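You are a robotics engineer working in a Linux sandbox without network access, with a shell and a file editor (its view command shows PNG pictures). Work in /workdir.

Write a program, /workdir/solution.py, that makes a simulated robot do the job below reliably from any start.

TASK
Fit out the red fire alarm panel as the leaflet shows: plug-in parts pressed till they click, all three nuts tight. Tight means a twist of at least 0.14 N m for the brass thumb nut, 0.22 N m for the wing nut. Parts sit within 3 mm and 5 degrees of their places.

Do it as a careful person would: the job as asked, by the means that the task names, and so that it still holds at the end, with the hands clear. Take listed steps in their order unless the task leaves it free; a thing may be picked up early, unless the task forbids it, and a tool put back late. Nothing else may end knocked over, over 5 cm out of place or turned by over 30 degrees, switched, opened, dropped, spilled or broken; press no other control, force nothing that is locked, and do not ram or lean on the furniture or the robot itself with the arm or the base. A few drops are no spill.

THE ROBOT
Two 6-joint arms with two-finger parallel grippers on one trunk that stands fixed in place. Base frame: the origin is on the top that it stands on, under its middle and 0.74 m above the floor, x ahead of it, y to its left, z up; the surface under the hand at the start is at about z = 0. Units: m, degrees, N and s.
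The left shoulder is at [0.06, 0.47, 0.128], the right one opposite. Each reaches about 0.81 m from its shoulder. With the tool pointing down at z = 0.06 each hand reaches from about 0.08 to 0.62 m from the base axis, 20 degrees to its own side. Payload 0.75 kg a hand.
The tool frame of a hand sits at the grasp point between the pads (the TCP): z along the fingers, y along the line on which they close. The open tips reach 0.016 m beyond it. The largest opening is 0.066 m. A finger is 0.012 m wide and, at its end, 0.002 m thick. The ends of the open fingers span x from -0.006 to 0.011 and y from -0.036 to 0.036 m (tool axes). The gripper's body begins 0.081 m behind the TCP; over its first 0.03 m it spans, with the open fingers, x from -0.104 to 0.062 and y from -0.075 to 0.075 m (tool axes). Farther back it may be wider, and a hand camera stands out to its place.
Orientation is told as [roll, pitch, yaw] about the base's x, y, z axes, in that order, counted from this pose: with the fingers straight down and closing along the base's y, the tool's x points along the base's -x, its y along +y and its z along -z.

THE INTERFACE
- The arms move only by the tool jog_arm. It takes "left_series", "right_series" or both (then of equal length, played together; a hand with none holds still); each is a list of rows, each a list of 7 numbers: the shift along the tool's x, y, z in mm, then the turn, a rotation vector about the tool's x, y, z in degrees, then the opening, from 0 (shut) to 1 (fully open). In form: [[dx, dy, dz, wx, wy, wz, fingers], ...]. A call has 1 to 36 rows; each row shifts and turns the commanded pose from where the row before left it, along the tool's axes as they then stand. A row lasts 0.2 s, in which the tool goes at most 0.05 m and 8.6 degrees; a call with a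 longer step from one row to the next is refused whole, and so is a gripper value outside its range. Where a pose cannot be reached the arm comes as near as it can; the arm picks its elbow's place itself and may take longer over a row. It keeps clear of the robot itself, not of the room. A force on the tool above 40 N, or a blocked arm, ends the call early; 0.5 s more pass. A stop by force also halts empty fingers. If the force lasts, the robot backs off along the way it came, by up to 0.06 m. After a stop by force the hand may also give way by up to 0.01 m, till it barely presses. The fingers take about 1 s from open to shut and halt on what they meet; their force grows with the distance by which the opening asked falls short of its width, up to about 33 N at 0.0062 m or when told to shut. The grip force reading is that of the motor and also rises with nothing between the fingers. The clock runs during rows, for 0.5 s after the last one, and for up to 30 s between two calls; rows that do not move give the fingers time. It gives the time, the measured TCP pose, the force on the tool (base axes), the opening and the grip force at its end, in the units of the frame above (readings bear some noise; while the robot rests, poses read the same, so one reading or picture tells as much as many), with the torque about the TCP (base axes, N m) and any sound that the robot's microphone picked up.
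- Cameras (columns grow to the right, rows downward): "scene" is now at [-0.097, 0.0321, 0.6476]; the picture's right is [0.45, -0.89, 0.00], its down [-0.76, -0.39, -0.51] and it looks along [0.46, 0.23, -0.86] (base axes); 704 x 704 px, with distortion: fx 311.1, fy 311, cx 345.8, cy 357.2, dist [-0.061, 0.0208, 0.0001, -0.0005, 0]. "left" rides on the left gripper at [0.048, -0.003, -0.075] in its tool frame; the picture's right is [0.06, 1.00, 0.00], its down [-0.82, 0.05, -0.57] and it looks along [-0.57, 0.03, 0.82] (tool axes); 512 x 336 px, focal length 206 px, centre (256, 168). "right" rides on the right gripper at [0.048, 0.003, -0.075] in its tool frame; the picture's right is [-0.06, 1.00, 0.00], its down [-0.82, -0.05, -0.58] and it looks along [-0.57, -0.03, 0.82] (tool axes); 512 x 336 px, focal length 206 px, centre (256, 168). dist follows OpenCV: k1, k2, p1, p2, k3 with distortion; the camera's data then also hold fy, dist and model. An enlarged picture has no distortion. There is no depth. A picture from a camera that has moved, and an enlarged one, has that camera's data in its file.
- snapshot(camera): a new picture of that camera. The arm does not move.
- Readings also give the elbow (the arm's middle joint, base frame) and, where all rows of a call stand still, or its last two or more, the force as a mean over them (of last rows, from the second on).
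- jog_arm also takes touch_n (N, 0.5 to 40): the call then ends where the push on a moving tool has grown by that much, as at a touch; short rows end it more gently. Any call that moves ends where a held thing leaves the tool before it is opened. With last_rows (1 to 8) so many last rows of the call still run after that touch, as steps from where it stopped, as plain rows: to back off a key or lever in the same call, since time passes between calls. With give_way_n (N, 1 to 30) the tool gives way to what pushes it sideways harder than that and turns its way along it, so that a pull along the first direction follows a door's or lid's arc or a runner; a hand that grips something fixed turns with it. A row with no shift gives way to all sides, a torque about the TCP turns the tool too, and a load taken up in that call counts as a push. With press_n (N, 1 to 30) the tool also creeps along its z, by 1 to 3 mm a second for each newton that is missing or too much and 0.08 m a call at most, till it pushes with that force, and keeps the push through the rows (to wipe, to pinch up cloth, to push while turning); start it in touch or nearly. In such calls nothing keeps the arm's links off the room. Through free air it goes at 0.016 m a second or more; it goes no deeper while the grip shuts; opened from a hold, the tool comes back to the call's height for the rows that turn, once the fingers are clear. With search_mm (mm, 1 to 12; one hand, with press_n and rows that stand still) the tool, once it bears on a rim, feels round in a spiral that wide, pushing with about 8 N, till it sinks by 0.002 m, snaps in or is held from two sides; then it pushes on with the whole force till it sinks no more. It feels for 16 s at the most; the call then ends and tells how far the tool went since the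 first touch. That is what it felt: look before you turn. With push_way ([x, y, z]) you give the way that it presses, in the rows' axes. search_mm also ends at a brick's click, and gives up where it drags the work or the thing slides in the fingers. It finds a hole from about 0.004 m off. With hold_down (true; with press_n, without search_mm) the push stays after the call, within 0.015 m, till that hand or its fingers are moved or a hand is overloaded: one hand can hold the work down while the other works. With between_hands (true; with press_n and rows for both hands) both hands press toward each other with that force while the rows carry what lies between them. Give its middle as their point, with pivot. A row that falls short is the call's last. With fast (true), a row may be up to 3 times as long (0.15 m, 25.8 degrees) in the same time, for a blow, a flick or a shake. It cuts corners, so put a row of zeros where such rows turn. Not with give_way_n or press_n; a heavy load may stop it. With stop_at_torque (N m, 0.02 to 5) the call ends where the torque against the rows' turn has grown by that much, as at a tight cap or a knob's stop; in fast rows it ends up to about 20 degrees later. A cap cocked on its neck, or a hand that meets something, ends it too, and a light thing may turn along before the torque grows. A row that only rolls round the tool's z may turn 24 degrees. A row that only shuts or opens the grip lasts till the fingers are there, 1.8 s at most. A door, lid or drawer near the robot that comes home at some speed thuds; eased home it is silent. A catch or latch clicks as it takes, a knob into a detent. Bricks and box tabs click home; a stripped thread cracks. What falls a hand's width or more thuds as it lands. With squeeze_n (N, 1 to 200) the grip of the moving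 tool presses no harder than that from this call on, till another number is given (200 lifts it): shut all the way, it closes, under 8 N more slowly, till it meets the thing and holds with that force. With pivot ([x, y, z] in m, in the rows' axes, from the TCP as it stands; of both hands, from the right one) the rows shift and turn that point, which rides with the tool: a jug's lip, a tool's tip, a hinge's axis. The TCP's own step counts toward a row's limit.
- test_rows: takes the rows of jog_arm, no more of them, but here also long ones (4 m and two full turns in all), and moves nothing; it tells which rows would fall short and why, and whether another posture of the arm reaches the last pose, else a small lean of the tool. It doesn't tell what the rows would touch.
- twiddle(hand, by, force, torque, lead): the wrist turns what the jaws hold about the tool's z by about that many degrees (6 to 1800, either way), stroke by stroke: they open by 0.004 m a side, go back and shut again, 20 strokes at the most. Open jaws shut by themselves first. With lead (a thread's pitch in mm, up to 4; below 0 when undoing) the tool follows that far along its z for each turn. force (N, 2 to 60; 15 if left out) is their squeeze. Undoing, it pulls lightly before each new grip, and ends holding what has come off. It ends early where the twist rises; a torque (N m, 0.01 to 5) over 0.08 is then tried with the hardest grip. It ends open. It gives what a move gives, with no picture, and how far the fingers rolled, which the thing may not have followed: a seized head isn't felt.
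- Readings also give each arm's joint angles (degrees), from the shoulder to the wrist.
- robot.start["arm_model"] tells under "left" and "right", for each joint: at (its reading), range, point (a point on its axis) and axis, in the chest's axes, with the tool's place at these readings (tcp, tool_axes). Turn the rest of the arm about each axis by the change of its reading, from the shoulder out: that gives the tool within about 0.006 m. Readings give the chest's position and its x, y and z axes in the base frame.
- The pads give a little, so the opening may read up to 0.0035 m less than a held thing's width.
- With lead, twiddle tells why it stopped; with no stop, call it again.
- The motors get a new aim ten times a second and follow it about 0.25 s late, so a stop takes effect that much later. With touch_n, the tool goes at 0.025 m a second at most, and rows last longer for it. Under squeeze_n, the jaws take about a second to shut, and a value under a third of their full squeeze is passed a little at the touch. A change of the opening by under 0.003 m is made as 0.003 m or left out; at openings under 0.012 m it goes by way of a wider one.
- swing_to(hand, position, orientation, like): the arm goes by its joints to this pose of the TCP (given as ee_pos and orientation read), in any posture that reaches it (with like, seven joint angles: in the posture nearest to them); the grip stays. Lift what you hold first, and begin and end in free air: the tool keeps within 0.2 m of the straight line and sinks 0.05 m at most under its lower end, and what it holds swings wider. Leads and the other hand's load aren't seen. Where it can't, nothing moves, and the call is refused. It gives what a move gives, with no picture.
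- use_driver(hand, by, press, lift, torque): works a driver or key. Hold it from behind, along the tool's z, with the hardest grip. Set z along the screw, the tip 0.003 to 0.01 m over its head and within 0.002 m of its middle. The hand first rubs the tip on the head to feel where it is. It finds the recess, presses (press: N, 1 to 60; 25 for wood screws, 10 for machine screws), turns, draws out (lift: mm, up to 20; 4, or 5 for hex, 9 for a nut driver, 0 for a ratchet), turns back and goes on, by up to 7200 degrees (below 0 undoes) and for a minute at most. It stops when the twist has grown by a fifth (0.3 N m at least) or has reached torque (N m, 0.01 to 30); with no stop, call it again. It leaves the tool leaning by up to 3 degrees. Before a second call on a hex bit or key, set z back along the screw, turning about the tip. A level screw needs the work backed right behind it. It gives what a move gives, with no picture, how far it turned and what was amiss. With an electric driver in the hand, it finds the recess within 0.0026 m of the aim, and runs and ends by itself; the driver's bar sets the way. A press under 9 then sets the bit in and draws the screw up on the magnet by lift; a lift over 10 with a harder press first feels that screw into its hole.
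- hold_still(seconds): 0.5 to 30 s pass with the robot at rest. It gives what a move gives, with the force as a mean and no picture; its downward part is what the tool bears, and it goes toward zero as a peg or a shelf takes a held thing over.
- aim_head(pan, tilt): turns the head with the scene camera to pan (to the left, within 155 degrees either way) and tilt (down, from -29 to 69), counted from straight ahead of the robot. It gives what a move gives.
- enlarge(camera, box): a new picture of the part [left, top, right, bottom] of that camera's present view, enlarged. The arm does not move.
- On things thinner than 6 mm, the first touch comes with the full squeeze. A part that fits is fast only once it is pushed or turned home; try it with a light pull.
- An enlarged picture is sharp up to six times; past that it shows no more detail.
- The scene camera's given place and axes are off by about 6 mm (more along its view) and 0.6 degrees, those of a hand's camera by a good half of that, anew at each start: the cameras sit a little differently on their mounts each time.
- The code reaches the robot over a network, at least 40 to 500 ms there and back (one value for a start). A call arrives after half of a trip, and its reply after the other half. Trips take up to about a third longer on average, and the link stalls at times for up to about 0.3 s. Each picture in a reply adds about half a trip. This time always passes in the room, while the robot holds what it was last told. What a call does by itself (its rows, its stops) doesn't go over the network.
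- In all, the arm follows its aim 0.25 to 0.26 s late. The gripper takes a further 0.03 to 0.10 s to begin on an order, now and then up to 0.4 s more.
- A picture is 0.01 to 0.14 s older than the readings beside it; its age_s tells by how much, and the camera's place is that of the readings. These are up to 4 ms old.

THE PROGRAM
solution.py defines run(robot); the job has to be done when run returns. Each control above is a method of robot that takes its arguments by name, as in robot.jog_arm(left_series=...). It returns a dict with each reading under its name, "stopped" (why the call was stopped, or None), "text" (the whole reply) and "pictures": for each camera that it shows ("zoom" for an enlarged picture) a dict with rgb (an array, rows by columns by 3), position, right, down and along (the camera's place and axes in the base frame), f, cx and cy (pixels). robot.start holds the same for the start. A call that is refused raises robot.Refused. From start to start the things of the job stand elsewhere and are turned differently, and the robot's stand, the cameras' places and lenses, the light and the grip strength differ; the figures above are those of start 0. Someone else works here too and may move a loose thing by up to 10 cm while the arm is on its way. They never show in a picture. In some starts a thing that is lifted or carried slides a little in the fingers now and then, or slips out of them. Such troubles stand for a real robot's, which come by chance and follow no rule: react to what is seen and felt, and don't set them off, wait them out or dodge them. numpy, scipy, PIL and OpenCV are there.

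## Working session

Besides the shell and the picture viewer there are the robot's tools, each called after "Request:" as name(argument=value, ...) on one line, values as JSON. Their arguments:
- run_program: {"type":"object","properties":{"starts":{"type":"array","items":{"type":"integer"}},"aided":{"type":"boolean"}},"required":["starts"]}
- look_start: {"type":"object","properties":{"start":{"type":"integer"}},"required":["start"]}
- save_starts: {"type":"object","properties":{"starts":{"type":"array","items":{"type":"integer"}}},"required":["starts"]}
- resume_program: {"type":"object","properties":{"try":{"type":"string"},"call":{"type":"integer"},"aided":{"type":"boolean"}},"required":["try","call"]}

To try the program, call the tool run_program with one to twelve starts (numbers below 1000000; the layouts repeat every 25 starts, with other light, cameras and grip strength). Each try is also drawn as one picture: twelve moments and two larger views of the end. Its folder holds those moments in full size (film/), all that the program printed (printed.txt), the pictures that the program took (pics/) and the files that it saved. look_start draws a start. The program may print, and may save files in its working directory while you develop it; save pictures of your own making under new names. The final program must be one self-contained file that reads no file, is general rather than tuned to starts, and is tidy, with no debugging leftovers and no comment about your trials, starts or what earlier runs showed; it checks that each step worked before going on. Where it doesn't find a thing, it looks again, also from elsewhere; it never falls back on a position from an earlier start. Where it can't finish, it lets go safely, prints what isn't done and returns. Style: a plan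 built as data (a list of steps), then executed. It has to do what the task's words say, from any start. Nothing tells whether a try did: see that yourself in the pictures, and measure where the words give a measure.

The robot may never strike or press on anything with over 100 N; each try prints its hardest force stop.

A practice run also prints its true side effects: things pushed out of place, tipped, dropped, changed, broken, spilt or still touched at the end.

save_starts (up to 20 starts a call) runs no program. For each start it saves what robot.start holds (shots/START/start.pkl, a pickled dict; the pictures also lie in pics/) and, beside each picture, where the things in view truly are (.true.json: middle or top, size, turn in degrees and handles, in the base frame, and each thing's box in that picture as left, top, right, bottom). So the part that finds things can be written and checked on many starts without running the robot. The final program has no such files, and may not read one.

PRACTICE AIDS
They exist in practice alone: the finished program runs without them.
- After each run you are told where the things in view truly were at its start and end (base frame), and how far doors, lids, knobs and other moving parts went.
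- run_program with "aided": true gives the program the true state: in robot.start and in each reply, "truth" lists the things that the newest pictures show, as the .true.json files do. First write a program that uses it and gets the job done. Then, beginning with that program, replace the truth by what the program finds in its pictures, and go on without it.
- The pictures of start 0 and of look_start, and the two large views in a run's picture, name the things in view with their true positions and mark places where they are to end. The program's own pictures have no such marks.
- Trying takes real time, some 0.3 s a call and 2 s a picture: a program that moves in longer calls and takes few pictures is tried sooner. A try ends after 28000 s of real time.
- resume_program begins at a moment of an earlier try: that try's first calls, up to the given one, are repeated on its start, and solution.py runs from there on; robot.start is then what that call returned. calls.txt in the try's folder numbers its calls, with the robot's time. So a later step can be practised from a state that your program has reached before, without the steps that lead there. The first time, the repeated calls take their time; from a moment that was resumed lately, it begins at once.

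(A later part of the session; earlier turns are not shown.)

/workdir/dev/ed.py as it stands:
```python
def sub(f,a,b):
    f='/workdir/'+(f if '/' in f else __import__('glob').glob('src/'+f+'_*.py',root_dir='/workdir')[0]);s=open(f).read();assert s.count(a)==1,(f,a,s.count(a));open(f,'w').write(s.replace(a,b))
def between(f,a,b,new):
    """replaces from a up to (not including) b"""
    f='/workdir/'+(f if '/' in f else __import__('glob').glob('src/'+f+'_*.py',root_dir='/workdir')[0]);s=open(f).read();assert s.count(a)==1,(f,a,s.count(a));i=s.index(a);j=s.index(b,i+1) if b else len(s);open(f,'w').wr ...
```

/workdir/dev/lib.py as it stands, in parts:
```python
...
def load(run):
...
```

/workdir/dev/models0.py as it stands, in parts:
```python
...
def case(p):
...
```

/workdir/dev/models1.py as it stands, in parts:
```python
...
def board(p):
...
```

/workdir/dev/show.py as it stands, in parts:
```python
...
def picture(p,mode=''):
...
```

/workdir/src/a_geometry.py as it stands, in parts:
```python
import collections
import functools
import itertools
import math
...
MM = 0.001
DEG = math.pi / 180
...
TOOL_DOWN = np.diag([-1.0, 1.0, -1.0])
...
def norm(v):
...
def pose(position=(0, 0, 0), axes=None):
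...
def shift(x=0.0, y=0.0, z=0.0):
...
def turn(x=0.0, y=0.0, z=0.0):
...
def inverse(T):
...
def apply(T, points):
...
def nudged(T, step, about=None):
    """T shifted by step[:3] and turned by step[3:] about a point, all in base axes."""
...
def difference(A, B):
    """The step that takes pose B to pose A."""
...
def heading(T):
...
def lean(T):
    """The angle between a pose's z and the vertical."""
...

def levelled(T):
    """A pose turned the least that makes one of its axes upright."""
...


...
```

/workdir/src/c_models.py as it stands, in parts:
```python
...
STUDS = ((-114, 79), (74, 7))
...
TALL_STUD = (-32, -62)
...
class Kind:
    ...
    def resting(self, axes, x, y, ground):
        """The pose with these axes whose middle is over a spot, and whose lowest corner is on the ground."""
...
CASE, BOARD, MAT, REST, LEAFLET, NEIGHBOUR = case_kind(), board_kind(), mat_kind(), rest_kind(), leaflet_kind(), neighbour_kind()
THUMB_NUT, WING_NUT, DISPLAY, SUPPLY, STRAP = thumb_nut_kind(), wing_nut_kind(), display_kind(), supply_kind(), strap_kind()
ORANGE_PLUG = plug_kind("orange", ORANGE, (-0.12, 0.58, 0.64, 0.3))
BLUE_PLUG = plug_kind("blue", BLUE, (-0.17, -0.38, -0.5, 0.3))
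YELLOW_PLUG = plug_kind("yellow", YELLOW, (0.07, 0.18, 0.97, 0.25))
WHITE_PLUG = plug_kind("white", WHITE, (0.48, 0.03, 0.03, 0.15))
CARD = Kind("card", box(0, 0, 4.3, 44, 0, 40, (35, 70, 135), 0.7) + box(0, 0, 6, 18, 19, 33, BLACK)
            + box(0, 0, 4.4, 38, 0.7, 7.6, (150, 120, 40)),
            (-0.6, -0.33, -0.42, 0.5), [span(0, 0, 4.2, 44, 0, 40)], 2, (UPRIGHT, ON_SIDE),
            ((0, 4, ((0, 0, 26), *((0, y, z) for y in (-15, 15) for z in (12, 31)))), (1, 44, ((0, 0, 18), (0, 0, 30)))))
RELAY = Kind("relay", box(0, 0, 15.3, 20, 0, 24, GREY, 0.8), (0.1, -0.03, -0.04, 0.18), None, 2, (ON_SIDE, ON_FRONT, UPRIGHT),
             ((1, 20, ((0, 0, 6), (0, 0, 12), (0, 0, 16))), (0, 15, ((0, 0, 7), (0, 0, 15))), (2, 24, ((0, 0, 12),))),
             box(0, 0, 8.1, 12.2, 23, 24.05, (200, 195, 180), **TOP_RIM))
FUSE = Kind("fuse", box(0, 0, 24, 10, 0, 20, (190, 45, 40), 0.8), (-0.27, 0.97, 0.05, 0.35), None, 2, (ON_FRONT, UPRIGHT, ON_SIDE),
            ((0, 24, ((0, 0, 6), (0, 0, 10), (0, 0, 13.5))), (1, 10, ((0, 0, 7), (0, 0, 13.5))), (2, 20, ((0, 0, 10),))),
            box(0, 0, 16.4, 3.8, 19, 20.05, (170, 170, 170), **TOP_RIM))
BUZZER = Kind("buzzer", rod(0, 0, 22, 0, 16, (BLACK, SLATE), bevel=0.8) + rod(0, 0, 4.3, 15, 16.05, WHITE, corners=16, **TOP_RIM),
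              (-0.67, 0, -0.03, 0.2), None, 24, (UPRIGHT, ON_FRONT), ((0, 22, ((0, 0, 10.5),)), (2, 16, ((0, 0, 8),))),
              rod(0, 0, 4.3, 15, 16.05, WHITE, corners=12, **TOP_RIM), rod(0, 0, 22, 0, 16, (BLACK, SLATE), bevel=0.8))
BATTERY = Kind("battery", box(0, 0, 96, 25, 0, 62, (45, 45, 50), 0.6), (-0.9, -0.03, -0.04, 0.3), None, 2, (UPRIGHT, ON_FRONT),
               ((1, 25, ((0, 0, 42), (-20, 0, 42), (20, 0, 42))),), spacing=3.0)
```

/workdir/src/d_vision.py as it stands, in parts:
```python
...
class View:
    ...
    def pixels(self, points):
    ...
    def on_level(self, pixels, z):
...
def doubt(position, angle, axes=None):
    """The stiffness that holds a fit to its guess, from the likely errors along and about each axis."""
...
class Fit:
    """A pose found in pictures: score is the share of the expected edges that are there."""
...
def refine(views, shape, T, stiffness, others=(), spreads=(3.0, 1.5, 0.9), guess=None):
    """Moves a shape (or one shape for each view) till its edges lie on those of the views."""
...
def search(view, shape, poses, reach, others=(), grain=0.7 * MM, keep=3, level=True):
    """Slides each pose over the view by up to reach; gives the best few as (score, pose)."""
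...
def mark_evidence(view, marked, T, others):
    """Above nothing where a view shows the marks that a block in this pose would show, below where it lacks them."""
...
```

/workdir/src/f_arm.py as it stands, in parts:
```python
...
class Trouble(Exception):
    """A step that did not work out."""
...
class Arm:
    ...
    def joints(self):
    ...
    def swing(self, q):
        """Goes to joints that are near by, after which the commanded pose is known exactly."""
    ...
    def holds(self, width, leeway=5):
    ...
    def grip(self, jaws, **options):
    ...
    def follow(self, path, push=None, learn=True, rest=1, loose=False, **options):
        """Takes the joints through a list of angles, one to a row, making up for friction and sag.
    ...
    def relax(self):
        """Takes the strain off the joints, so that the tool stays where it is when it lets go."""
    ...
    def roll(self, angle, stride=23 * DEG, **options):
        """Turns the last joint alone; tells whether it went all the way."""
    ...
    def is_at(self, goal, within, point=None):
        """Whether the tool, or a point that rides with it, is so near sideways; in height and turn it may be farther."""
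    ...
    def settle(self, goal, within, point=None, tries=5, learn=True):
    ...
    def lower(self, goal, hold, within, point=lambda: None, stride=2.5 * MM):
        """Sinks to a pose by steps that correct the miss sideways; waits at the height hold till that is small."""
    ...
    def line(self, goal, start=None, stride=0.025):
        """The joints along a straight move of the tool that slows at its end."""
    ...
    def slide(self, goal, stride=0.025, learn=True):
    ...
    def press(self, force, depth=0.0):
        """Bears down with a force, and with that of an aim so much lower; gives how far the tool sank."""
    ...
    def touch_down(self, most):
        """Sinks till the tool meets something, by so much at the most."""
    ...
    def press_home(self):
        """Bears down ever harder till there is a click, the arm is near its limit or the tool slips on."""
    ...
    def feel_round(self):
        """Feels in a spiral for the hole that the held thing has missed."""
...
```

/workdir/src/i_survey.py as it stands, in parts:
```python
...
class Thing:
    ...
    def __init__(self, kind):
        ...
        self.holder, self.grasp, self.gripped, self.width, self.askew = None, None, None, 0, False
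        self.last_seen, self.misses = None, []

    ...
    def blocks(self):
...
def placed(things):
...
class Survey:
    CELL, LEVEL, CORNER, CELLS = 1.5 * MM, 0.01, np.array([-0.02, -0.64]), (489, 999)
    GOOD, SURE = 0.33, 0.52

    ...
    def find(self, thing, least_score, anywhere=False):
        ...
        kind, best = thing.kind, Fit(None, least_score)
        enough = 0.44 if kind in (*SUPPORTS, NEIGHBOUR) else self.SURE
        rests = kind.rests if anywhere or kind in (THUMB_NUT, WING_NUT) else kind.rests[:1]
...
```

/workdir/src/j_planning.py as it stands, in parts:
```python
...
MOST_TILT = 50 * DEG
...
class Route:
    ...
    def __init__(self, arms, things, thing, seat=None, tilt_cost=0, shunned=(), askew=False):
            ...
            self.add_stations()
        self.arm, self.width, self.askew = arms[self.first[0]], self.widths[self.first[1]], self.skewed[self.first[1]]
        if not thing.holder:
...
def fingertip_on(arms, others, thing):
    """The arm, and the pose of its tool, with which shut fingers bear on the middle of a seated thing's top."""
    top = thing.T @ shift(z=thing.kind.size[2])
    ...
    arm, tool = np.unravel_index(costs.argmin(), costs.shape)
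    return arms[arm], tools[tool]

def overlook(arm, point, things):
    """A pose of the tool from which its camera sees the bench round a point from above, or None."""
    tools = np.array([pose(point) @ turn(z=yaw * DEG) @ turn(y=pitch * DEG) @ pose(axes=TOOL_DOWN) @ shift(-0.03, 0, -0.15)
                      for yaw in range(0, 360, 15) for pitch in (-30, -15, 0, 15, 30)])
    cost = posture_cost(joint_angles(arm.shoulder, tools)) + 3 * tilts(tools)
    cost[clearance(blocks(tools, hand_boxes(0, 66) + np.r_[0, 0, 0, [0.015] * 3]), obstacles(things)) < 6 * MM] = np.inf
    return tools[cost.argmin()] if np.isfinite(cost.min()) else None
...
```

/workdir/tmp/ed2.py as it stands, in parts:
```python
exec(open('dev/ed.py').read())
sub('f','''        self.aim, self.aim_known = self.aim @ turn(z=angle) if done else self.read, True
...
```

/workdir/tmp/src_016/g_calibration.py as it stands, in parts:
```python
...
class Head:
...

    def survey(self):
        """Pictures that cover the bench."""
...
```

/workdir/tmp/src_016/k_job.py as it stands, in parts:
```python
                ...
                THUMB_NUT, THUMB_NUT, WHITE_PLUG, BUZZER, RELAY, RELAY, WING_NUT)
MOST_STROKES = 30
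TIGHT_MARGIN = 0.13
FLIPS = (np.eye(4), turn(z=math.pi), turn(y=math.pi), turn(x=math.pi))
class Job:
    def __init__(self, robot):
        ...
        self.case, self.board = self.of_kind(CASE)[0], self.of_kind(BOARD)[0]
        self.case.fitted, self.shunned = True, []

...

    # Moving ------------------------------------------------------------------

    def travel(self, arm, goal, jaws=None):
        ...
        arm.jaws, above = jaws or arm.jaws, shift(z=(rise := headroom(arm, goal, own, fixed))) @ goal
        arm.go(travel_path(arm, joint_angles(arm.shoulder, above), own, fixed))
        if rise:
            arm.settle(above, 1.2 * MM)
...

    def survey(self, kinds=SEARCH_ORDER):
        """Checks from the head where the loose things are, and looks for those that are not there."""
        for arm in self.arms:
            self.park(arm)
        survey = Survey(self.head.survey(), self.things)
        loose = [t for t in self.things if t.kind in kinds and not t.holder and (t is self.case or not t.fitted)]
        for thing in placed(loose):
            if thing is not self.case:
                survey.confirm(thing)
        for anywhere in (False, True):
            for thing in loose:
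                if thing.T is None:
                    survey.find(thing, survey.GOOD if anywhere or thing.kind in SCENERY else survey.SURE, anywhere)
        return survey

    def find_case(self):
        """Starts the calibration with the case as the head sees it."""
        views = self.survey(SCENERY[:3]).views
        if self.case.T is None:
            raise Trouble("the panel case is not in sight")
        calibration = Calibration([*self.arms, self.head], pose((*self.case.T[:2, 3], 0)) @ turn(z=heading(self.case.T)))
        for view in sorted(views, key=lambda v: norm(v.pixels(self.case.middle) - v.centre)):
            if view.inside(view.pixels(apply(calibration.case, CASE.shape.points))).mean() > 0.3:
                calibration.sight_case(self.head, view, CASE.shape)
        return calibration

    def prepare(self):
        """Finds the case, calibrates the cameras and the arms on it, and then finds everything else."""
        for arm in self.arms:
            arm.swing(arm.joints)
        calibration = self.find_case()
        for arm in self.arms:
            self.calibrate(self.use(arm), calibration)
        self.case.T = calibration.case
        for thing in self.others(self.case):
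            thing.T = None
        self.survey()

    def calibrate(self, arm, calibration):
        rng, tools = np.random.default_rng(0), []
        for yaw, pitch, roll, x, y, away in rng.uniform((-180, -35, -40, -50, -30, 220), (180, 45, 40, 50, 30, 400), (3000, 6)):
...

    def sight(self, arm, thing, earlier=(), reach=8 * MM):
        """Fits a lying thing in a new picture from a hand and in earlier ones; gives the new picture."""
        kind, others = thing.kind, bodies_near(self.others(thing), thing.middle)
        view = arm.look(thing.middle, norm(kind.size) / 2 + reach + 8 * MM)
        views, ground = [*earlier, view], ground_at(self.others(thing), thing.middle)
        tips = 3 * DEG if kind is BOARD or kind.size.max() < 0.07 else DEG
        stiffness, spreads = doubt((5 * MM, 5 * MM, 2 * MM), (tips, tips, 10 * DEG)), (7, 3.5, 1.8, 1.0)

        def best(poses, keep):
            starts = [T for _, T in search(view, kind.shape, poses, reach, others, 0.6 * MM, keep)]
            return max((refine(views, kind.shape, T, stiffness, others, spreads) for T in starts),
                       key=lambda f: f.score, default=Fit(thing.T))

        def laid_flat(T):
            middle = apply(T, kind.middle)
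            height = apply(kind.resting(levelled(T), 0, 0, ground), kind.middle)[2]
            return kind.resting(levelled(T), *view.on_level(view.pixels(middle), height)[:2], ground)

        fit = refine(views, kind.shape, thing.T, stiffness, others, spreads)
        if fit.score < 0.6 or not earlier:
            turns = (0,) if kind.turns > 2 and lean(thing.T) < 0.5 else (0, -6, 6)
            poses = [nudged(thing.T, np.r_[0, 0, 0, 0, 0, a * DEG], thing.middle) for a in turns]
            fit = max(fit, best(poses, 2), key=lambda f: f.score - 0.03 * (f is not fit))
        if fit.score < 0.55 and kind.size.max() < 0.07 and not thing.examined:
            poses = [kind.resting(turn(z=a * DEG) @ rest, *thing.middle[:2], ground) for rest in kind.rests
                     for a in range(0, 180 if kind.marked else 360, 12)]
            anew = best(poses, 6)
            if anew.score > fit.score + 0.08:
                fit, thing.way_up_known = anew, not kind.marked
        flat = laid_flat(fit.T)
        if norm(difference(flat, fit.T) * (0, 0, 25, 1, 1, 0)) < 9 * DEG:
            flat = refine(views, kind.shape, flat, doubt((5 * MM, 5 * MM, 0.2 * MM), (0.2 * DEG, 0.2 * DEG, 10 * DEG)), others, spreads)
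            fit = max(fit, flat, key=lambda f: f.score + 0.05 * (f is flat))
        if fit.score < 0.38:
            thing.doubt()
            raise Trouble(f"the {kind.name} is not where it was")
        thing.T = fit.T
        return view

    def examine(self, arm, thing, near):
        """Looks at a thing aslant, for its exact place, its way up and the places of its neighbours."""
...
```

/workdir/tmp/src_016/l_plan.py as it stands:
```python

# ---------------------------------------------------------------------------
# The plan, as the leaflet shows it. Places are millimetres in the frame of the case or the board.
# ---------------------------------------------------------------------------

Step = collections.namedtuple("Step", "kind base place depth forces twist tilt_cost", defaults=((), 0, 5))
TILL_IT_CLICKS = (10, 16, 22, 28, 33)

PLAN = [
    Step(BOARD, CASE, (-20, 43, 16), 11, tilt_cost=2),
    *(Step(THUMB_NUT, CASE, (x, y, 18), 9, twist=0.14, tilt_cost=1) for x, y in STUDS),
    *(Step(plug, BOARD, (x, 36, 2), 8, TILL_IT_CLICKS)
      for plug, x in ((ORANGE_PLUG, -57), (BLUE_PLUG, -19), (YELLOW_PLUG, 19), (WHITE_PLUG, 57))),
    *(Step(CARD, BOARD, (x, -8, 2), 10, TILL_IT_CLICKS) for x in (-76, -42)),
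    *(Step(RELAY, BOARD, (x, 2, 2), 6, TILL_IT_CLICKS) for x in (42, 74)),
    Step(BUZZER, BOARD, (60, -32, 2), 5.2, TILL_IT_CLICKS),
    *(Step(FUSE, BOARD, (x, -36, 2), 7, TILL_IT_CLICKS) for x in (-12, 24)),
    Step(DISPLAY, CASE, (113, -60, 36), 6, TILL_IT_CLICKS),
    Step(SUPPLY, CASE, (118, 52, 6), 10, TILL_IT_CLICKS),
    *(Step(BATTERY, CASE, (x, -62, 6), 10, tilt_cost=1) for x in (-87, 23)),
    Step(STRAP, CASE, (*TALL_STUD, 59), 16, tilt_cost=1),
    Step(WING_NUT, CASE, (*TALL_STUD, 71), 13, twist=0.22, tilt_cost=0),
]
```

```bash
cd /workdir && cat > tmp/ed3.py <<'E'
exec(open('dev/ed.py').read())
sub('j','''pose(axes=TOOL_DOWN) @ shift(-0.03, 0, -0.15)
                      for yaw in range(0, 360, 15) for pitch in (-30, -15, 0, 15, 30)])
    cost = posture_cost(joint_angles(arm.shoulder, tools)) + 3 * tilts(tools)
''','''pose(axes=TOOL_DOWN) @ shift(z=-0.19)
                      for yaw in range(0, 360, 15) for pitch in (-30, -15, 0, 15, 30)])
    cost = posture_cost(joint_angles(arm.shoulder, tools)) + 2 * tilts(tools) + np.abs(tools[:, 0, 1])
''')
sub('j','''    """The arm, and the pose of its tool, with which shut fingers bear on the middle of a seated thing's top."""''',
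'''    """The arm with which shut fingers can bear on the middle of a seated thing's top, and its tool in the thing's frame."""''')
sub('j','return arms[arm], tools[tool]','return arms[arm], inverse(thing.T) @ tools[tool]')
sub('i','self.last_seen, self.misses = None, []','self.last_seen, self.misses, self.failures = None, [], 0')
sub('a','''def levelled(T):''','''def upright(T, z=None):
    """A pose with the same place and heading that does not lean."""
    return pose((*T[:2, 3], T[2, 3] if z is None else z)) @ turn(z=heading(T))


def levelled(T):''')
sub('k','''MOST_STROKES = 30
''','''LOOKOUTS = tuple(np.array([x, y, 0]) for x in (0.38, 0.25, 0.51, 0.12, 0.62) for y in (0, -0.38, 0.38))
MOST_MOVES, MOST_MISHAPS, MOST_STROKES = 60, 15, 30
''')
sub('k','self.case.fitted, self.shunned = True, []','self.case.fitted, self.shunned, self.stale = True, [], False')
sub('k','''    # Moving ---''','''    def around(self, thing, point=None):
        return bodies_near(self.others(thing), thing.middle if point is None else point)

    def nearest_arm(self, point):
        return min(self.arms, key=lambda arm: norm(arm.shoulder[:3, 3] - point))

    def seat(self, step):
        return self.of_kind(step.base)[0].T @ shift(*np.multiply(step.place, MM))

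    def move_panel(self, step):
        for thing in self.things:
            thing.T = step @ thing.T if thing.fitted else thing.T

    # Moving ---''')
sub('k','''        arm.go(travel_path(arm, joint_angles(arm.shoulder, above), own, fixed))
''','''        arm.go(travel_path(arm, q := joint_angles(arm.shoulder, above), own, fixed))
        arm.swing(q)
''')
between('k','    def survey(self','    def find_case','''    def survey(self, kinds=SEARCH_ORDER):
        """Checks from the head where the loose things are, and looks for those that are not there."""
        for arm in self.arms:
            self.park(arm)
        survey, self.stale = Survey(self.head.survey(), self.things), False
        if not self.case.examined:
            self.find_panel(survey)
        loose = [t for t in self.things if t.kind in kinds and not t.holder and not t.fitted]
        for thing in placed(loose):
            survey.confirm(thing)
        for anywhere in (False, True):
            for thing in loose:
                if thing.T is None:
                    survey.find(thing, survey.GOOD if anywhere or thing.kind in SCENERY else survey.SURE, anywhere)
        return survey

    def find_panel(self, survey):
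        """Finds the case; if it has been shifted, so has all that is in it."""
        found = Thing(CASE)
        Survey(survey.views, []).find(found, survey.GOOD)
        if self.case.T is None:
            self.case.T = found.T
        elif found.T is not None and found.T[:3, 0] @ self.case.T[:3, 0] > 0.7:
            self.move_panel(upright(found.T, self.case.T[2, 3]) @ inverse(upright(self.case.T)))
        self.case.examined = self.case.T is not None

    def seek(self, thing):
        """Looks for a thing from the head, then with the hands' cameras: where it was last seen, and all over the bench."""
        self.survey()
        for spot in LOOKOUTS if thing.last_seen is None else (thing.last_seen[:3, 3] * (1, 1, 0), *LOOKOUTS):
            arm = self.nearest_arm(spot)
            if thing.T is None and (goal := overlook(arm, spot, self.things)) is not None:
                self.travel(self.use(arm), goal, FULL_OPENING)
                survey = Survey([arm.look(spot + y * goal[:3, 1], 0.09) for y in (0, -0.14, 0.14)], self.things)
                survey.find(thing, survey.FAIR, True)
        if thing.T is None:
            raise Trouble(f"no {thing.kind.name} is in sight")

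''')
sub('i','GOOD, SURE = 0.33, 0.52','GOOD, FAIR, SURE = 0.33, 0.42, 0.52')
sub('i','enough = 0.44 if kind','enough = self.FAIR if kind')
sub('k','''        views = self.survey(SCENERY[:3]).views
        if self.case.T is None:
            raise Trouble("the panel case is not in sight")
        calibration = Calibration([*self.arms, self.head], pose((*self.case.T[:2, 3], 0)) @ turn(z=heading(self.case.T)))
''','''        views = self.survey(SCENERY[:3]).views
        if self.case.T is None:
            raise Trouble("the panel case is not in sight")
        calibration = Calibration([*self.arms, self.head], upright(self.case.T, 0))
''')
sub('k','''        for arm in self.arms:
            arm.swing(arm.joints)
        calibration = self.find_case()''','''        calibration = self.find_case()''')
between('k','    def sight(self, arm','',r'''    def sight(self, arm, thing, earlier=(), reach=8 * MM):
        """Fits a lying thing in a new picture from a hand and in earlier ones; gives the new picture."""
        kind, others, ground = thing.kind, self.around(thing), ground_at(self.others(thing), thing.middle)
        view = arm.look(thing.middle, norm(kind.size) / 2 + reach + 8 * MM)
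        views, spreads = [*earlier, view], (7, 3.5, 1.8, 1.0)
        tips = 3 * DEG if kind is BOARD or kind.size.max() < 0.07 else DEG
        stiffness = doubt((5 * MM, 5 * MM, 2 * MM), (tips, tips, 10 * DEG))

        def best(shape, poses, keep):
            starts = [T for _, T in search(view, shape, poses, reach, others, 0.6 * MM, keep)]
            return max((refine(views, shape, T, stiffness, others, spreads) for T in starts),
                       key=lambda f: f.score, default=Fit(thing.T))

        def put_down(T):
            middle = apply(T, kind.middle)
            height = apply(kind.resting(T, 0, 0, ground), kind.middle)[2]
            return kind.resting(T, *view.on_level(view.pixels(middle), height)[:2], ground)

        if apply(thing.T, kind.corners)[:, 2].min() < -MM:
            thing.T = put_down(thing.T)
        fit = refine(views, thing.shape, thing.T, stiffness, others, spreads)
        if fit.score < 0.6 or not earlier:
            turns = (0,) if kind.turns > 2 and lean(thing.T) < 0.5 else (0, -6, 6)
            poses = [nudged(thing.T, np.r_[0, 0, 0, 0, 0, a * DEG], thing.middle) for a in turns]
            fit = max(fit, best(thing.shape, poses, 2), key=lambda f: f.score - 0.03 * (f is not fit))
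        if fit.score < 0.55 and kind not in SUPPORTS and not thing.examined:
            poses = [kind.resting(turn(z=a * DEG) @ rest, *thing.middle[:2], ground) for rest in kind.rests
                     for a in range(0, 180 if kind.marked else 360, 12)]
            anew = best(kind.shape, poses, 6)
            if anew.score > fit.score + 0.08:
                fit, thing.votes = anew, None
        flat = put_down(levelled(fit.T))
        if norm(difference(flat, fit.T) * (0, 0, 25, 1, 1, 0)) < 9 * DEG:
            flat = refine(views, thing.shape, flat, doubt((5 * MM, 5 * MM, 0.2 * MM), (0.2 * DEG, 0.2 * DEG, 10 * DEG)), others, spreads)
            fit = max(fit, flat, key=lambda f: f.score + 0.05 * (f is flat))
        if fit.score < 0.38:
            thing.doubt()
            self.stale |= thing.T is None
            raise Trouble(f"the {kind.name} is not where it was")
        thing.T = fit.T
        return view

    def tell_way_up(self, thing, view, T):
        """Adds what a view shows of a block's marks to what earlier ones did; gives the turn that its pose then needs."""
        if not thing.kind.marked:
            return FLIPS[0]
        middle, others = pose(thing.kind.middle), self.around(thing, apply(T, thing.kind.middle))
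        flips = [middle @ flip @ inverse(middle) for flip in FLIPS]
        votes = np.array([mark_evidence(view, thing.kind.close, T @ flip, others) for flip in flips])
        best = votes.argmax() if thing.votes is None else ((votes := votes + thing.votes) + (0.03, 0, 0, 0)).argmax()
        thing.votes = votes[np.arange(4) ^ best]
        return flips[best] if best else FLIPS[0]

    def examine(self, arm, thing, near):
        """Looks at a thing aslant, for its exact place, its way up and the places of its neighbours."""
        self.travel(arm, viewpoint(arm, thing, self.others(thing), near), FULL_OPENING)
        wide, surroundings = arm.look(), thing.blocks[None] + np.r_[0, 0, 0, [0.04] * 3, [0] * 9]
        for other in placed(self.others(thing)):
            if not other.fitted and clearance(surroundings, other.blocks)[0] < 0:
                stiffness = doubt((4 * MM, 4 * MM, 0.5 * MM), (0.5 * DEG, 0.5 * DEG, 2 * DEG))
                for _, T in search(wide, other.shape, [other.T], 9 * MM, self.around(other), keep=1):
                    fit = refine([wide], other.shape, T, stiffness, self.around(other), guess=other.T)
                    other.T = fit.T if fit.score > 0.45 and fit.count > 25 else other.T
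        view = self.sight(arm, thing, reach=0.014)
        thing.T, thing.examined = thing.T @ self.tell_way_up(thing, view, thing.T), True

    def sight_held(self, arm, thing, view):
        """Fits the held thing, which may have slid along the pads."""
        tool, slid = arm.tool, difference(thing.grasp, thing.gripped) * (1, 0, 1, 0, 1, 0)
        guess, others = tool @ nudged(thing.gripped, slid), self.around(thing, tool[:3, 3])
        stiffness = doubt((2 * MM, 0.6 * MM, 2 * MM), (2 * DEG, 4 * DEG, 1.5 * DEG), tool)
        fit = refine([view], thing.shape, tool @ thing.grasp, stiffness, others, (5, 2.5, 1.3, 0.9), guess)
        if fit.score < 0.55:
            pads = tool @ pose((PAD_MIDDLE, 0, TIP - 2 * MM))
            poses = [pads @ turn(y=a * DEG) @ shift(z=z * MM) @ inverse(pads) @ guess for a in (0, -8, 8, -18, 18, -30, 30) for z in (0, -4, 4)]
            for _, T in search(view, thing.shape, poses, 5 * MM, others, 0.5 * MM, 5, level=False):
                along_pads = tool @ nudged(thing.gripped, difference(inverse(tool) @ T, thing.gripped) * (1, 0, 1, 0, 1, 0))
                other = refine([view], thing.shape, T, stiffness, others, (4, 2, 1.3, 0.9), along_pads)
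                other.score -= 0.1
                fit = max(fit, other, key=lambda f: f.score)
        if fit.score > 0.3:
            thing.grasp = inverse(tool) @ fit.T

    def look_at_held(self, arm, thing, beyond=0.0):
        if not arm.holds(thing.width):
            raise Trouble(f"the {thing.kind.name} is not in the fingers")
        middle = apply(shift(z=-beyond / 2) @ arm.tool @ thing.grasp, thing.kind.middle)
        view = arm.look(middle, norm(thing.kind.size) / 2 + beyond / 2 + 0.01)
        if not thing.askew:
            self.sight_held(arm, thing, view)
        return view

    def sight_panel(self, views, step):
        """Fits the case or the board in close views, and then the sharp edges inside the case if they matter."""
        stiffness, spreads = doubt((1.5 * MM, 1.5 * MM, 0.5 * MM), (0.15 * DEG, 0.15 * DEG, 0.5 * DEG)), (5, 2.5, 1.3, 0.9)

        def fit_of(base, shape, reach=0):
            others = [t.body for t in self.others(base) if t.fitted and t is not self.case]
            starts = [T for _, T in search(views[-1], shape, [base.T], reach, others, keep=2)] if reach else [base.T]
            return max((refine(views, shape, T, stiffness, others, spreads) for T in starts), key=lambda f: f.score, default=Fit(base.T))

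        base = self.of_kind(step.base)[0]
        fit = fit_of(base, base.kind.shape)
        if fit.score < 0.42:
            fit = max(fit, fit_of(base, base.kind.shape, 0.012), key=lambda f: f.score - 0.08 * (f is not fit))
        if fit.score < 0.25:
            self.case.examined, self.stale = False, True
            raise Trouble("the panel is not where it was")
        self.move_panel(fit.T @ inverse(base.T))
        if (base is self.case or step.twist) and (fit := fit_of(self.case, CASE.close)).score > 0.42:
            self.move_panel(fit.T @ inverse(self.case.T))

    def sight_seated(self, arm, thing, step):
        """Fits a part in its seat, for its height and the way it points; one that is not there counts as loose again."""
        kind, others, seat = thing.kind, self.around(thing), self.seat(step)
        view = arm.look(thing.middle, norm(kind.size) / 2 + 0.018)
        tips, spreads = (0.5 if step.twist else 2) * DEG, (7, 3.5, 1.8, 1)
        stiffness = doubt((0.6 * MM, 0.6 * MM, 2 * MM), (tips, tips, 8 * DEG))
        guess = pose((*seat[:2, 3], thing.T[2, 3]), upright(thing.T))
        fit = refine([view], thing.shape, guess, stiffness, others, spreads)
        if fit.score < 0.5:
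            poses = [shift(z=z * MM) @ guess @ turn(z=a * DEG) for z in (0, 5) for a in range(0, 360 // kind.turns if step.twist else 1, 15)]
            fits = [refine([view], thing.shape, T, stiffness, others, spreads) for _, T in search(view, thing.shape, poses, 4 * MM, others)]
            fit = max([fit, *fits], key=lambda f: f.score - 0.05 * (f is not fit))
        off = (fit.T - seat)[:3, 3]
        if fit.score < 0.3 or norm(off[:2]) > 3 * MM or off[2] > step.entered * MM or lean(fit.T) > (6 if step.twist or step.clicks else 3) * DEG:
            thing.T, thing.fitted, thing.examined = fit.T, False, False
            raise Trouble(f"the {kind.name} is not in its seat")
        thing.T = upright(fit.T)

    # Handling ----------------------------------------------------------------

    def pick(self, thing, route):
        """Takes a thing up, unless it turns out to lie otherwise than planned."""
        arm, planned = route.arm, thing.T

        def goal(rise=0.0):
            return shift(z=rise) @ thing.T @ inverse(route.grasp)

        self.travel(arm, goal(HOVER), opening_for(route.width) * MM)
        views = [self.sight(arm, thing)]
        change = difference(thing.T @ pose(thing.kind.middle), planned @ pose(thing.kind.middle))
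        if norm(change[:3]) > 6 * MM or norm(change[3:] * (1, 1, thing.kind.turns < 3 or lean(planned) > 0.5)) > 7 * DEG:
            return
        tips = apply(goal(), [(x * MM, y * arm.jaws / 2, TIP) for x in (-1, 10) for y in (-1, 1)])[:, 2].min()
        above = min(apply(thing.T, thing.kind.corners)[:, 2].max() - tips + 3 * MM, HOVER - 5 * MM)
        arm.slide(goal(above + 3 * MM))
        self.sight(arm, thing, views)
        self.shunned.append((arm, goal()))
        self.close_on(arm, thing, goal(), above, route.width, 30 if route.askew else 5)
        miss = difference(inverse(arm.tool) @ thing.T, route.grasp) * (1, route.askew, 1, 0, 1, 0)
        thing.holder, thing.gripped, thing.grasp, thing.failures = arm, route.grasp, nudged(route.grasp, miss), 0
        thing.askew, thing.width = route.askew, round(arm.opening / MM) + 2 if route.askew else route.width
        arm.slide(shift(z=HOVER) @ arm.tool, stride=0.015, learn=False)
        self.look_at_held(arm, thing)
        self.shunned.pop()

    def close_on(self, arm, thing, goal, above, width, leeway=5):
        """Lowers the open fingers round a thing and shuts them."""
        jaws = arm.jaws
        arm.lower(goal, above, 1.1 * MM, stride=7 * MM)
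        if (np.abs(difference(goal, arm.tool)[:3] @ goal[:3, :3]) > np.array([3, 3.5, 2.5]) * MM).any():
            raise Trouble(f"the fingers did not get round the {thing.kind.name}")
        arm.grip(0)
        if not arm.holds(width, leeway):
            arm.grip(jaws)
            thing.examined = False
            raise Trouble(f"the fingers missed the {thing.kind.name}")

    def let_go(self, arm, thing, T):
        arm.relax()
        arm.grip(opening_for(thing.width) * MM)
        thing.T, thing.holder = T, None
        arm.slide(shift(z=HOVER) @ arm.tool, stride=0.015, learn=False)

    def set_down(self, thing, station):
        arm = thing.holder
        self.travel(arm, shift(z=0.03) @ station @ inverse(thing.grasp))
        self.look_at_held(arm, thing)
        goal = station @ inverse(thing.grasp)
        arm.slide(shift(z=8 * MM) @ goal)
        arm.lower(shift(z=-1.8 * MM) @ goal, 5 * MM, 2 * MM, stride=3.5 * MM)
        if thing.askew or thing.failures:
            thing.examined, thing.votes = False, None
        self.let_go(arm, thing, shift(*(arm.tool @ thing.grasp)[:2, 3] - station[:2, 3]) @ station)

    def height(self, thing, step):
        """How far the held part still is over its seat."""
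        return (thing.holder.tool @ thing.grasp)[2, 3] - self.seat(step)[2, 3]

    def enter(self, thing, step, turned):
        """Guides a held part into the mouth of its seat, and lowers it till it meets something."""
        arm, mouth = thing.holder, step.depth * MM

        def goal(height):
            return shift(z=height) @ self.seat(step) @ turned @ inverse(thing.grasp)

        def bottom():
            return (arm.tool @ thing.grasp)[:3, 3]

        def look(beyond):
            view = self.look_at_held(arm, thing, beyond)
            if beyond > 0.02 and (flip := self.tell_way_up(thing, view, arm.tool @ thing.grasp)) is not FLIPS[0]:
                thing.grasp, thing.gripped, thing.T = thing.grasp @ flip, thing.gripped @ flip, thing.T @ flip
                raise Trouble(f"the {thing.kind.name} is held the wrong way round")
            view.screens.append((thing.shape, arm.tool @ thing.grasp))
            return view

        def is_in():
            return arm.clicked or self.height(thing, step) < step.entered * MM

        self.travel(arm, goal(mouth + 0.022))
        views = [look(0.03)]
        self.sight_panel(views, step)
        arm.slide(goal(mouth + 7 * MM))
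        for _ in range(3):
            views[1:] = [look(0.015)]
            self.sight_panel(views, step)
            if arm.is_at(goal(self.height(thing, step)), 1.8 * MM, bottom()):
                break
            arm.settle(goal(mouth + 7 * MM), MM, bottom(), tries=2)
        arm.lower(goal(mouth - 2 * MM), 3.5 * MM, 0.45 * MM, bottom)
        arm.touch_down(self.height(thing, step) + 0.5 * MM)
        if not is_in():
            arm.feel_round()
            arm.touch_down(self.height(thing, step) + 0.5 * MM)
        if not arm.clicked:
            self.look_at_held(arm, thing)
        if not is_in():
            raise Trouble(f"the {thing.kind.name} did not enter its seat")

    def insert(self, thing, step, turned):
        arm = thing.holder
        arm.clicked, thing.failures = False, thing.failures + 1
        try:
            self.enter(thing, step, turned)
            if step.clicks:
                arm.press_home()
        except Trouble:
            if not (step.clicks and arm.clicked):
                raise
        height = self.height(thing, step) if step.twist else 2 * MM * (step.clicks and not arm.clicked)
        thing.fitted, thing.failures = True, 0
        self.let_go(arm, thing, shift(z=height) @ self.seat(step) @ turned)
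        if not step.twist and not step.clicks:
            self.sight_seated(arm, thing, step)
        thing.secured = arm.clicked if step.clicks else not step.twist

    def secure(self, thing, step):
        """Tightens a nut, presses a plug-in part home, or looks whether another part sits well."""
        if step.twist:
            self.tighten(thing, step)
        elif step.clicks:
            self.push_home(thing, step)
        else:
            arm = self.use(self.nearest_arm(thing.middle))
            self.travel(arm, viewpoint(arm, thing, self.others(thing), arm.joints), FULL_OPENING)
            self.sight_seated(arm, thing, step)
        thing.secured = True

    def push_home(self, thing, step):
        """Presses with the fingertips on a part that stands in its socket; one that will not click is taken out again."""
        thing.failures += 1
        if thing.failures > 2:
            thing.fitted, thing.examined = False, False
            raise Trouble(f"the {thing.kind.name} is stuck in its socket")
        arm, tool = fingertip_on(self.arms, self.others(thing), thing)
        self.travel(self.use(arm), shift(z=0.02) @ thing.T @ tool, 0.04)
        self.sight_seated(arm, thing, step)
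        arm.grip(0)
        arm.clicked = False
        arm.slide(shift(z=8 * MM) @ thing.T @ tool)
        arm.lower(thing.T @ tool, 4 * MM, 0.7 * MM, lambda: apply(arm.tool, (PAD_MIDDLE, 0, TIP)))
        with contextlib.suppress(Trouble):
            arm.touch_down(6 * MM)
            arm.press_home()
        arm.relax()
        arm.slide(shift(z=HOVER) @ arm.tool, stride=0.015, learn=False)
        if not arm.clicked:
            raise Trouble(f"the {thing.kind.name} did not click")
        thing.T = pose(self.seat(step)[:3, 3], thing.T)

    def tighten(self, nut, step):
        """Runs a nut down its stud by rolls of the wrist, till the twist is well over what is asked."""
        wrench = Wrench(self.arms, self.others(nut), nut)
        arm, jaws = self.use(wrench.arm), opening_for(wrench.sweep) * MM
        self.travel(arm, shift(z=0.025) @ wrench.start(), jaws)
        for _ in range(MOST_STROKES):
            self.sight_seated(arm, nut, step)
            goal = wrench.start()
            arm.roll(joint_angles(arm.shoulder, goal)[5] - arm.joints[5])
            if arm.tool[2, 3] - goal[2, 3] < 0.01:
                arm.settle(goal, 0.9 * MM, tries=3)
            self.close_on(arm, nut, goal, 0.012, wrench.width)
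            arm.press(2)
            first, near_seat = arm.joints[5], nut.T[2, 3] - self.seat(step)[2, 3] < 1.6 * MM
            tight = self.wind(arm, wrench.last, 5 * DEG if near_seat else 15 * DEG, step.twist)
            turned = arm.joints[5] - first
            nut.T = nut.T @ turn(z=-turned) @ shift(z=-0.9 * MM * turned / 2 / math.pi)
            arm.relax()
            arm.grip(jaws)
            if tight and near_seat:
                return arm.slide(shift(z=HOVER) @ arm.tool, stride=0.015, learn=False)
        raise Trouble(f"the {nut.kind.name} does not get tight")

    def wind(self, arm, last, stride, twist):
        """Rolls on to the last joint's angle; tells whether the nut got tight on the way."""
        while last - arm.joints[5] > 4 * DEG:
            if not arm.roll(min(last - arm.joints[5], MOST_ROWS * stride), stride, stop_at_torque=0.12):
                twists = []
                while len(twists) < 6 or (len(twists) < 30 and np.mean(twists[-3:]) > 0.15 and arm.joints[5] < last + 4 * DEG):
                    arm.roll(1.5 * DEG)
                    twists.append(arm.twist)
                    if len(twists) > 1 and np.mean(twists[-2:]) > TIGHT_MARGIN + 1.2 * twist:
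                        return True
        return False

    def recover(self):
        """Lifts the hands clear after a mishap, and takes note of what they no longer hold."""
        for arm in self.arms:
            thing = self.held_by(arm)
            with contextlib.suppress(Trouble):
                if thing:
                    arm.grip(0)
                    if not arm.holds(thing.width):
                        self.note_fall(arm, thing)
                elif arm.jaws == 0:
                    arm.grip(min(arm.opening + SPARE_OPENING * MM, FULL_OPENING))
                if arm.tool[2, 3] < 0.15:
                    arm.relax()
                    arm.follow(arm.line(shift(z=0.03) @ arm.tool, stride=0.01), learn=False)

    def note_fall(self, arm, thing):
        """A thing that has left the fingers is first looked for beneath them."""
        T = arm.tool @ thing.grasp
        middle = apply(T, thing.kind.middle)
        thing.holder, thing.T = None, thing.kind.resting(levelled(T), *middle[:2], ground_at(self.others(thing), middle))
        thing.examined, thing.votes, thing.misses = False, None, []
        arm.grip(opening_for(thing.width) * MM)

    # One step of the plan ----------------------------------------------------

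    def route(self, step):
        """The best route for a part that will do for a step, or else for one that is in its way."""
        def plan(thing, seat=None, things=self.things, askew=False):
            return Route(self.arms, things, thing, seat, step.tilt_cost, self.shunned, askew)

        seat = self.seat(step)
        if held := next((t for t in self.things if t.holder), None):
            route = plan(held, seat) if held.kind is step.kind and held.failures < 3 else None
            return route if route and route.works else plan(held)
        parts = [t for t in self.of_kind(step.kind) if not t.fitted]
        if not placed(parts):
            self.seek(parts[0])
        route = min((plan(t, seat) for t in placed(parts)), key=lambda r: (r.cost - 3 * r.thing.examined, r.thing.examined))
        if route.works or not route.thing.examined:
            return route
        for thing in placed(parts):
            if (route := plan(thing, seat, askew=True)).works:
                return route
            for other in sorted(placed(self.others(thing)), key=lambda t: norm(t.middle - thing.middle))[:5]:
                if other.kind.grips and not other.fitted and plan(thing, seat, self.others(other), True).works:
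                    if (route := plan(other, askew=True)).works:
                        return route
        for thing in parts:
            thing.examined, self.stale = False, True
        raise Trouble(f"no way to handle the {step.kind.name}")

    def advance(self, step):
        """Does the next piece of a step; tells whether the step is then done."""
        for thing in self.of_kind(step.kind):
            if thing.fitted and not thing.secured:
                self.secure(thing, step)
                return True
        if self.stale:
            self.survey()
        route = self.route(step)
        thing = route.thing
        if not thing.examined:
            arm = route.arm if route.works else self.nearest_arm(thing.middle)
            self.examine(self.use(arm), thing, joint_angles(arm.shoulder, thing.T @ inverse(route.grasp)) if route.works else arm.joints)
        elif not route.works:
            raise Trouble(f"no place for the {thing.kind.name}")
        elif not thing.holder:
            self.use(route.arm)
            self.pick(thing, route)
        elif route.station is not None:
            self.set_down(thing, route.next_pose())
        else:
            self.insert(thing, step, inverse(self.seat(step)) @ route.next_pose())
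        return thing.secured

    def persist(self, work):
        """Calls on a piece of work till it tells that it is done, recovering from what goes wrong; tells whether it got done."""
        mishaps = 0
        for _ in range(MOST_MOVES):
            try:
                if work():
                    return True
            except (Trouble, self.robot.Refused) as trouble:
                print(f"Mishap: {trouble}.")
                self.recover()
                if (mishaps := mishaps + 1) == MOST_MISHAPS:
                    break
        return False

    def withdraw(self):
        """Sets down what the hands still hold, and takes them clear of the work."""
        for thing in self.things:
            if thing.holder:
                route = Route(self.arms, self.things, thing)
                self.set_down(thing, route.next_pose() if route.works else thing.T)
        for arm in self.arms:
            self.park(arm)
        return True


''')
sub('k','''        self.survey()

    def calibrate''','''        self.survey()
        return True

    def calibrate''')
sub('j','''        self.arm, self.width, self.askew = arms''','''        self.works = bool(np.isfinite(self.cost))
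        self.arm, self.width, self.askew = arms''')
sub('a','import collections\n','import collections\nimport contextlib\n')
open('src/l_plan.py','w').write('''# ---------------------------------------------------------------------------
# The plan, as the leaflet shows it. Places are millimetres in the frame of the case or the board.
# ---------------------------------------------------------------------------

class Step(collections.namedtuple("Step", "kind base place depth clicks twist tilt_cost", defaults=(False, 0, 5))):
    """depth: how far the part sinks into its seat. twist: what makes a nut tight. tilt_cost: how much a slanted grasp harms."""

    @property
    def entered(self):
        """The greatest height over its seat at which a part is surely in."""
        return self.depth - 1.4 if self.clicks or self.twist else 2.6


PLAN = [
    Step(BOARD, CASE, (-20, 43, 16), 11, tilt_cost=2),
    *(Step(THUMB_NUT, BOARD, (x + 20, y - 43, 2), 9, twist=0.14, tilt_cost=1) for x, y in STUDS),
    *(Step(plug, BOARD, (x, 36, 2), 8, clicks=True)
      for plug, x in ((ORANGE_PLUG, -57), (BLUE_PLUG, -19), (YELLOW_PLUG, 19), (WHITE_PLUG, 57))),
    *(Step(CARD, BOARD, (x, -8, 2), 10, clicks=True) for x in (-76, -42)),
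    *(Step(RELAY, BOARD, (x, 2, 2), 6, clicks=True) for x in (42, 74)),
    Step(BUZZER, BOARD, (60, -32, 2), 5.2, clicks=True),
    *(Step(FUSE, BOARD, (x, -36, 2), 7, clicks=True) for x in (-12, 24)),
    Step(DISPLAY, CASE, (113, -60, 36), 6, clicks=True),
    Step(SUPPLY, CASE, (118, 52, 6), 10),
    *(Step(BATTERY, CASE, (x, -62, 6), 10, tilt_cost=1) for x in (-87, 23)),
    Step(STRAP, CASE, (*TALL_STUD, 59), 16, tilt_cost=1),
    Step(WING_NUT, CASE, (*TALL_STUD, 71), 13, twist=0.22, tilt_cost=0),
]


def run(robot):
    job, left = Job(robot), list(PLAN)
    if job.persist(job.prepare):
        while left and job.persist(functools.partial(job.advance, left[0])):
            left.pop(0)
    job.persist(job.withdraw)
    print("Not done: " + ", ".join(step.kind.name for step in left) + "." if left else "The panel is fitted out.")
''')
E
python3 tmp/ed3.py && cat > dev/t_plan.py <<'E'
exec(open('/workdir/dev/lib.py').read())
KINDS={k.name:k for k in globals().values() if isinstance(k,Kind)}
class A:
    def __init__(s,side,y): s.side=side;s.shoulder=shift(.06,y,.128);s.joints=joint_angles(s.shoulder,pose((.24,y*1.06,.3),TOOL_DOWN))
for k in sys.argv[1:]:
    J=Job.__new__(Job);J.arms=[A('L',.47),A('R',-.47)];J.things=[];J.shunned=[]
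    for n,T in pickle.load(open(f'/workdir/tmp/found{k}.pkl','rb')): t=Thing(KINDS[n]);t.T=T;t.examined=True;J.things.append(t)
    J.case=J.things[0];J.case.fitted=True;t0=time.time();s=f'{k}: '
    for st in PLAN:
        try:
            t1=time.time();r=J.route(st)
            if r.askew or r.thing.kind is not st.kind or r.cost>12: s+=f'{st.kind.name}: {r.thing.kind.name} {r.arm.side} askew={r.askew} w={r.width} tilt={tilts(r.thing.T@inverse(r.grasp))/DEG:.0f} c={r.cost:.0f} {time.time()-t1:.0f}s; '
            t=r.thing if r.thing.kind is st.kind else [t for t in J.of_kind(st.kind) if not t.fitted][0]
        except Trouble as e: s+=f'!!{e}; ';t=[t for t in J.of_kind(st.kind) if not t.fitted][0]
        t.T=J.seat(st);t.fitted=True
        try:
            if st.clicks: fingertip_on(J.arms,J.others(t),t)
            if st.twist: w=Wrench(J.arms,J.others(t),t);s+=f'[{(w.last-w.first)/DEG:.0f}]'
        except Trouble as e: s+=f'!!{e}; '
    print(s,f'{time.time()-t0:.0f}s',flush=True)
E
(python3 dev/t_plan.py 0 1 2 3 4 5 > tmp/o1 2>&1 &  python3 dev/t_plan.py 6 7 8 9 10 11 > tmp/o2 2>&1; wait; cat tmp/o1 tmp/o2)
```

```text
0: [135][329]!!no way to handle the wing nut; [329] 31s
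1: [165][329]orange plug: orange plug R askew=False w=21 tilt=9 c=12 6s; white plug: white plug R askew=False w=21 tilt=1 c=13 2s; fuse: fuse R askew=False w=24 tilt=1 c=12 3s; [329] 33s
2: [329][329]orange plug: orange plug R askew=False w=21 tilt=28 c=12 3s; fuse: fuse L askew=False w=20 tilt=17 c=13 3s; [329] 33s
3: [329][329][329] 28s
4: [329][329]blue plug: blue plug R askew=False w=24 tilt=1 c=13 3s; white plug: white plug R askew=False w=24 tilt=14 c=14 2s; fuse: fuse R askew=False w=20 tilt=1 c=12 6s; [329] 26s
5: [329][329]blue plug: blue plug R askew=False w=24 tilt=1 c=13 4s; white plug: white plug R askew=False w=24 tilt=14 c=13 2s; relay: relay R askew=False w=20 tilt=29 c=13 3s; fuse: fuse R askew=False w=24 tilt=1 c=12 6s; fuse: fuse R askew=False w=24 tilt=31 c=14 3s; wing nut: wing nut R askew=False w=8.0 tilt=16 c=12 1s; [329] 45s
6: [329][329]blue plug: blue plug R askew=False w=24 tilt=17 c=13 3s; yellow plug: yellow plug R askew=False w=21 tilt=31 c=15 2s; fuse: fuse R askew=False w=24 tilt=1 c=12 3s; display: display R askew=True w=56.0 tilt=21 c=9 1s; [329] 30s
7: [329][329]yellow plug: yellow plug L askew=False w=21 tilt=29 c=12 1s; fuse: fuse L askew=False w=20 tilt=16 c=12 1s; [329] 19s
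8: [165][329]blue plug: blue plug L askew=False w=21 tilt=16 c=13 3s; display: display R askew=True w=56.0 tilt=21 c=9 1s; [329] 27s
9: [329][329]relay: relay L askew=False w=24 tilt=30 c=14 2s; relay: relay R askew=True w=32.0 tilt=46 c=20 5s; fuse: fuse R askew=False w=24 tilt=46 c=14 1s; !!no way to handle the strap; [329] 23s
10: [329][329]relay: relay R askew=False w=24 tilt=2 c=13 3s; fuse: fuse R askew=False w=24 tilt=47 c=13 9s; fuse: fuse R askew=False w=24 tilt=29 c=16 4s; [329] 33s
11: [165][329]orange plug: orange plug R askew=False w=21 tilt=15 c=13 5s; blue plug: blue plug R askew=False w=21 tilt=15 c=13 6s; yellow plug: yellow plug R askew=False w=21 tilt=2 c=13 4s; white plug: white plug R askew=False w=24 tilt=2 c=13 4s; fuse: fuse L askew=False w=20 tilt=1 c=13 4s; [329] 41s
```

```bash
cd /workdir && cat > tmp/t5.py <<'E'
exec(open('/workdir/dev/t_plan.py').read().split('for k in sys')[0])
np.set_printoptions(precision=2,suppress=True)
def setup(k,upto):
    J=Job.__new__(Job);J.arms=[A('L',.47),A('R',-.47)];J.things=[];J.shunned=[]
    for n,T in pickle.load(open(f'/workdir/tmp/found{k}.pkl','rb')): t=Thing(KINDS[n]);t.T=T;t.examined=True;J.things.append(t)
    J.case=J.things[0];J.case.fitted=True
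    for st in PLAN[:upto]: t=[t for t in J.of_kind(st.kind) if not t.fitted][0];t.T=J.seat(st);t.fitted=True
    return J
if __name__=='__main__':
  for k,i in((0,19),(9,18)):
    J=setup(k,i);st=PLAN[i];t=J.of_kind(st.kind)[0];print(t.middle,t.T[:3,:3].T,[(o.kind.name,o.T[:2,3]) for o in J.things if o.kind in(LEAFLET,CASE)])
    r=Route(J.arms,J.things,t,J.seat(st),askew=True);print(r.skewed.sum(),r.first_costs.min(1),r.seat_costs.min(1),len(r.stations))
    tools=(t.T@t.kind.likenesses)[:,None]@r.tools;tools=tools.reshape(-1,4,4);W=np.tile(r.widths,t.kind.turns)
    for a in J.arms:
        c=reach_cost(a,tools);ok=np.isfinite(c)&(tilts(tools)<MOST_TILT);print(a.side,ok.sum(),np.sort(tilts(tools[ok])/DEG)[:5])
        for o in [None]+[o for o in placed(J.others(t)) if norm(o.middle-t.middle)<.4 and not o.fitted or o is J.case]:
            if ok.any(): print('  ',o.kind.name if o else 'room',np.isfinite(crowding_cost(tools[ok],W[ok],ROOM_BLOCKS if o is None else np.vstack([ROOM_BLOCKS[:1],o.blocks]))).sum())
E
python3 tmp/t5.py
```

```text
[ 0.6  -0.    0.01] [[ 0.94  0.35  0.08]
 [-0.08 -0.02  1.  ]
 [ 0.35 -0.94  0.01]] [('case', array([0.34, 0.29])), ('leaflet', array([0.55, 0.29]))]
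100 [inf inf] [0.34  inf] 0
L 64 [36.02 36.02 36.02 36.02 45.49]
   room 1
   case 1
   neighbour 1
   leaflet 0
   mat 1
R 40 [37.27 37.27 37.27 37.27 37.27]
   room 0
   case 0
   neighbour 0
   leaflet 0
   mat 0
[0.51 0.28 0.01] [[ 0.  1.  0.]
 [-1.  0. -0.]
 [-0. -0.  1.]] [('case', array([0.34, 0.29])), ('leaflet', array([0.54, 0.28]))]
395 [inf inf] [0.99  inf] 0
L 927 [0.24 0.24 0.24 0.24 0.24]
   room 388
   case 368
   leaflet 0
   mat 386
R 0 []
```

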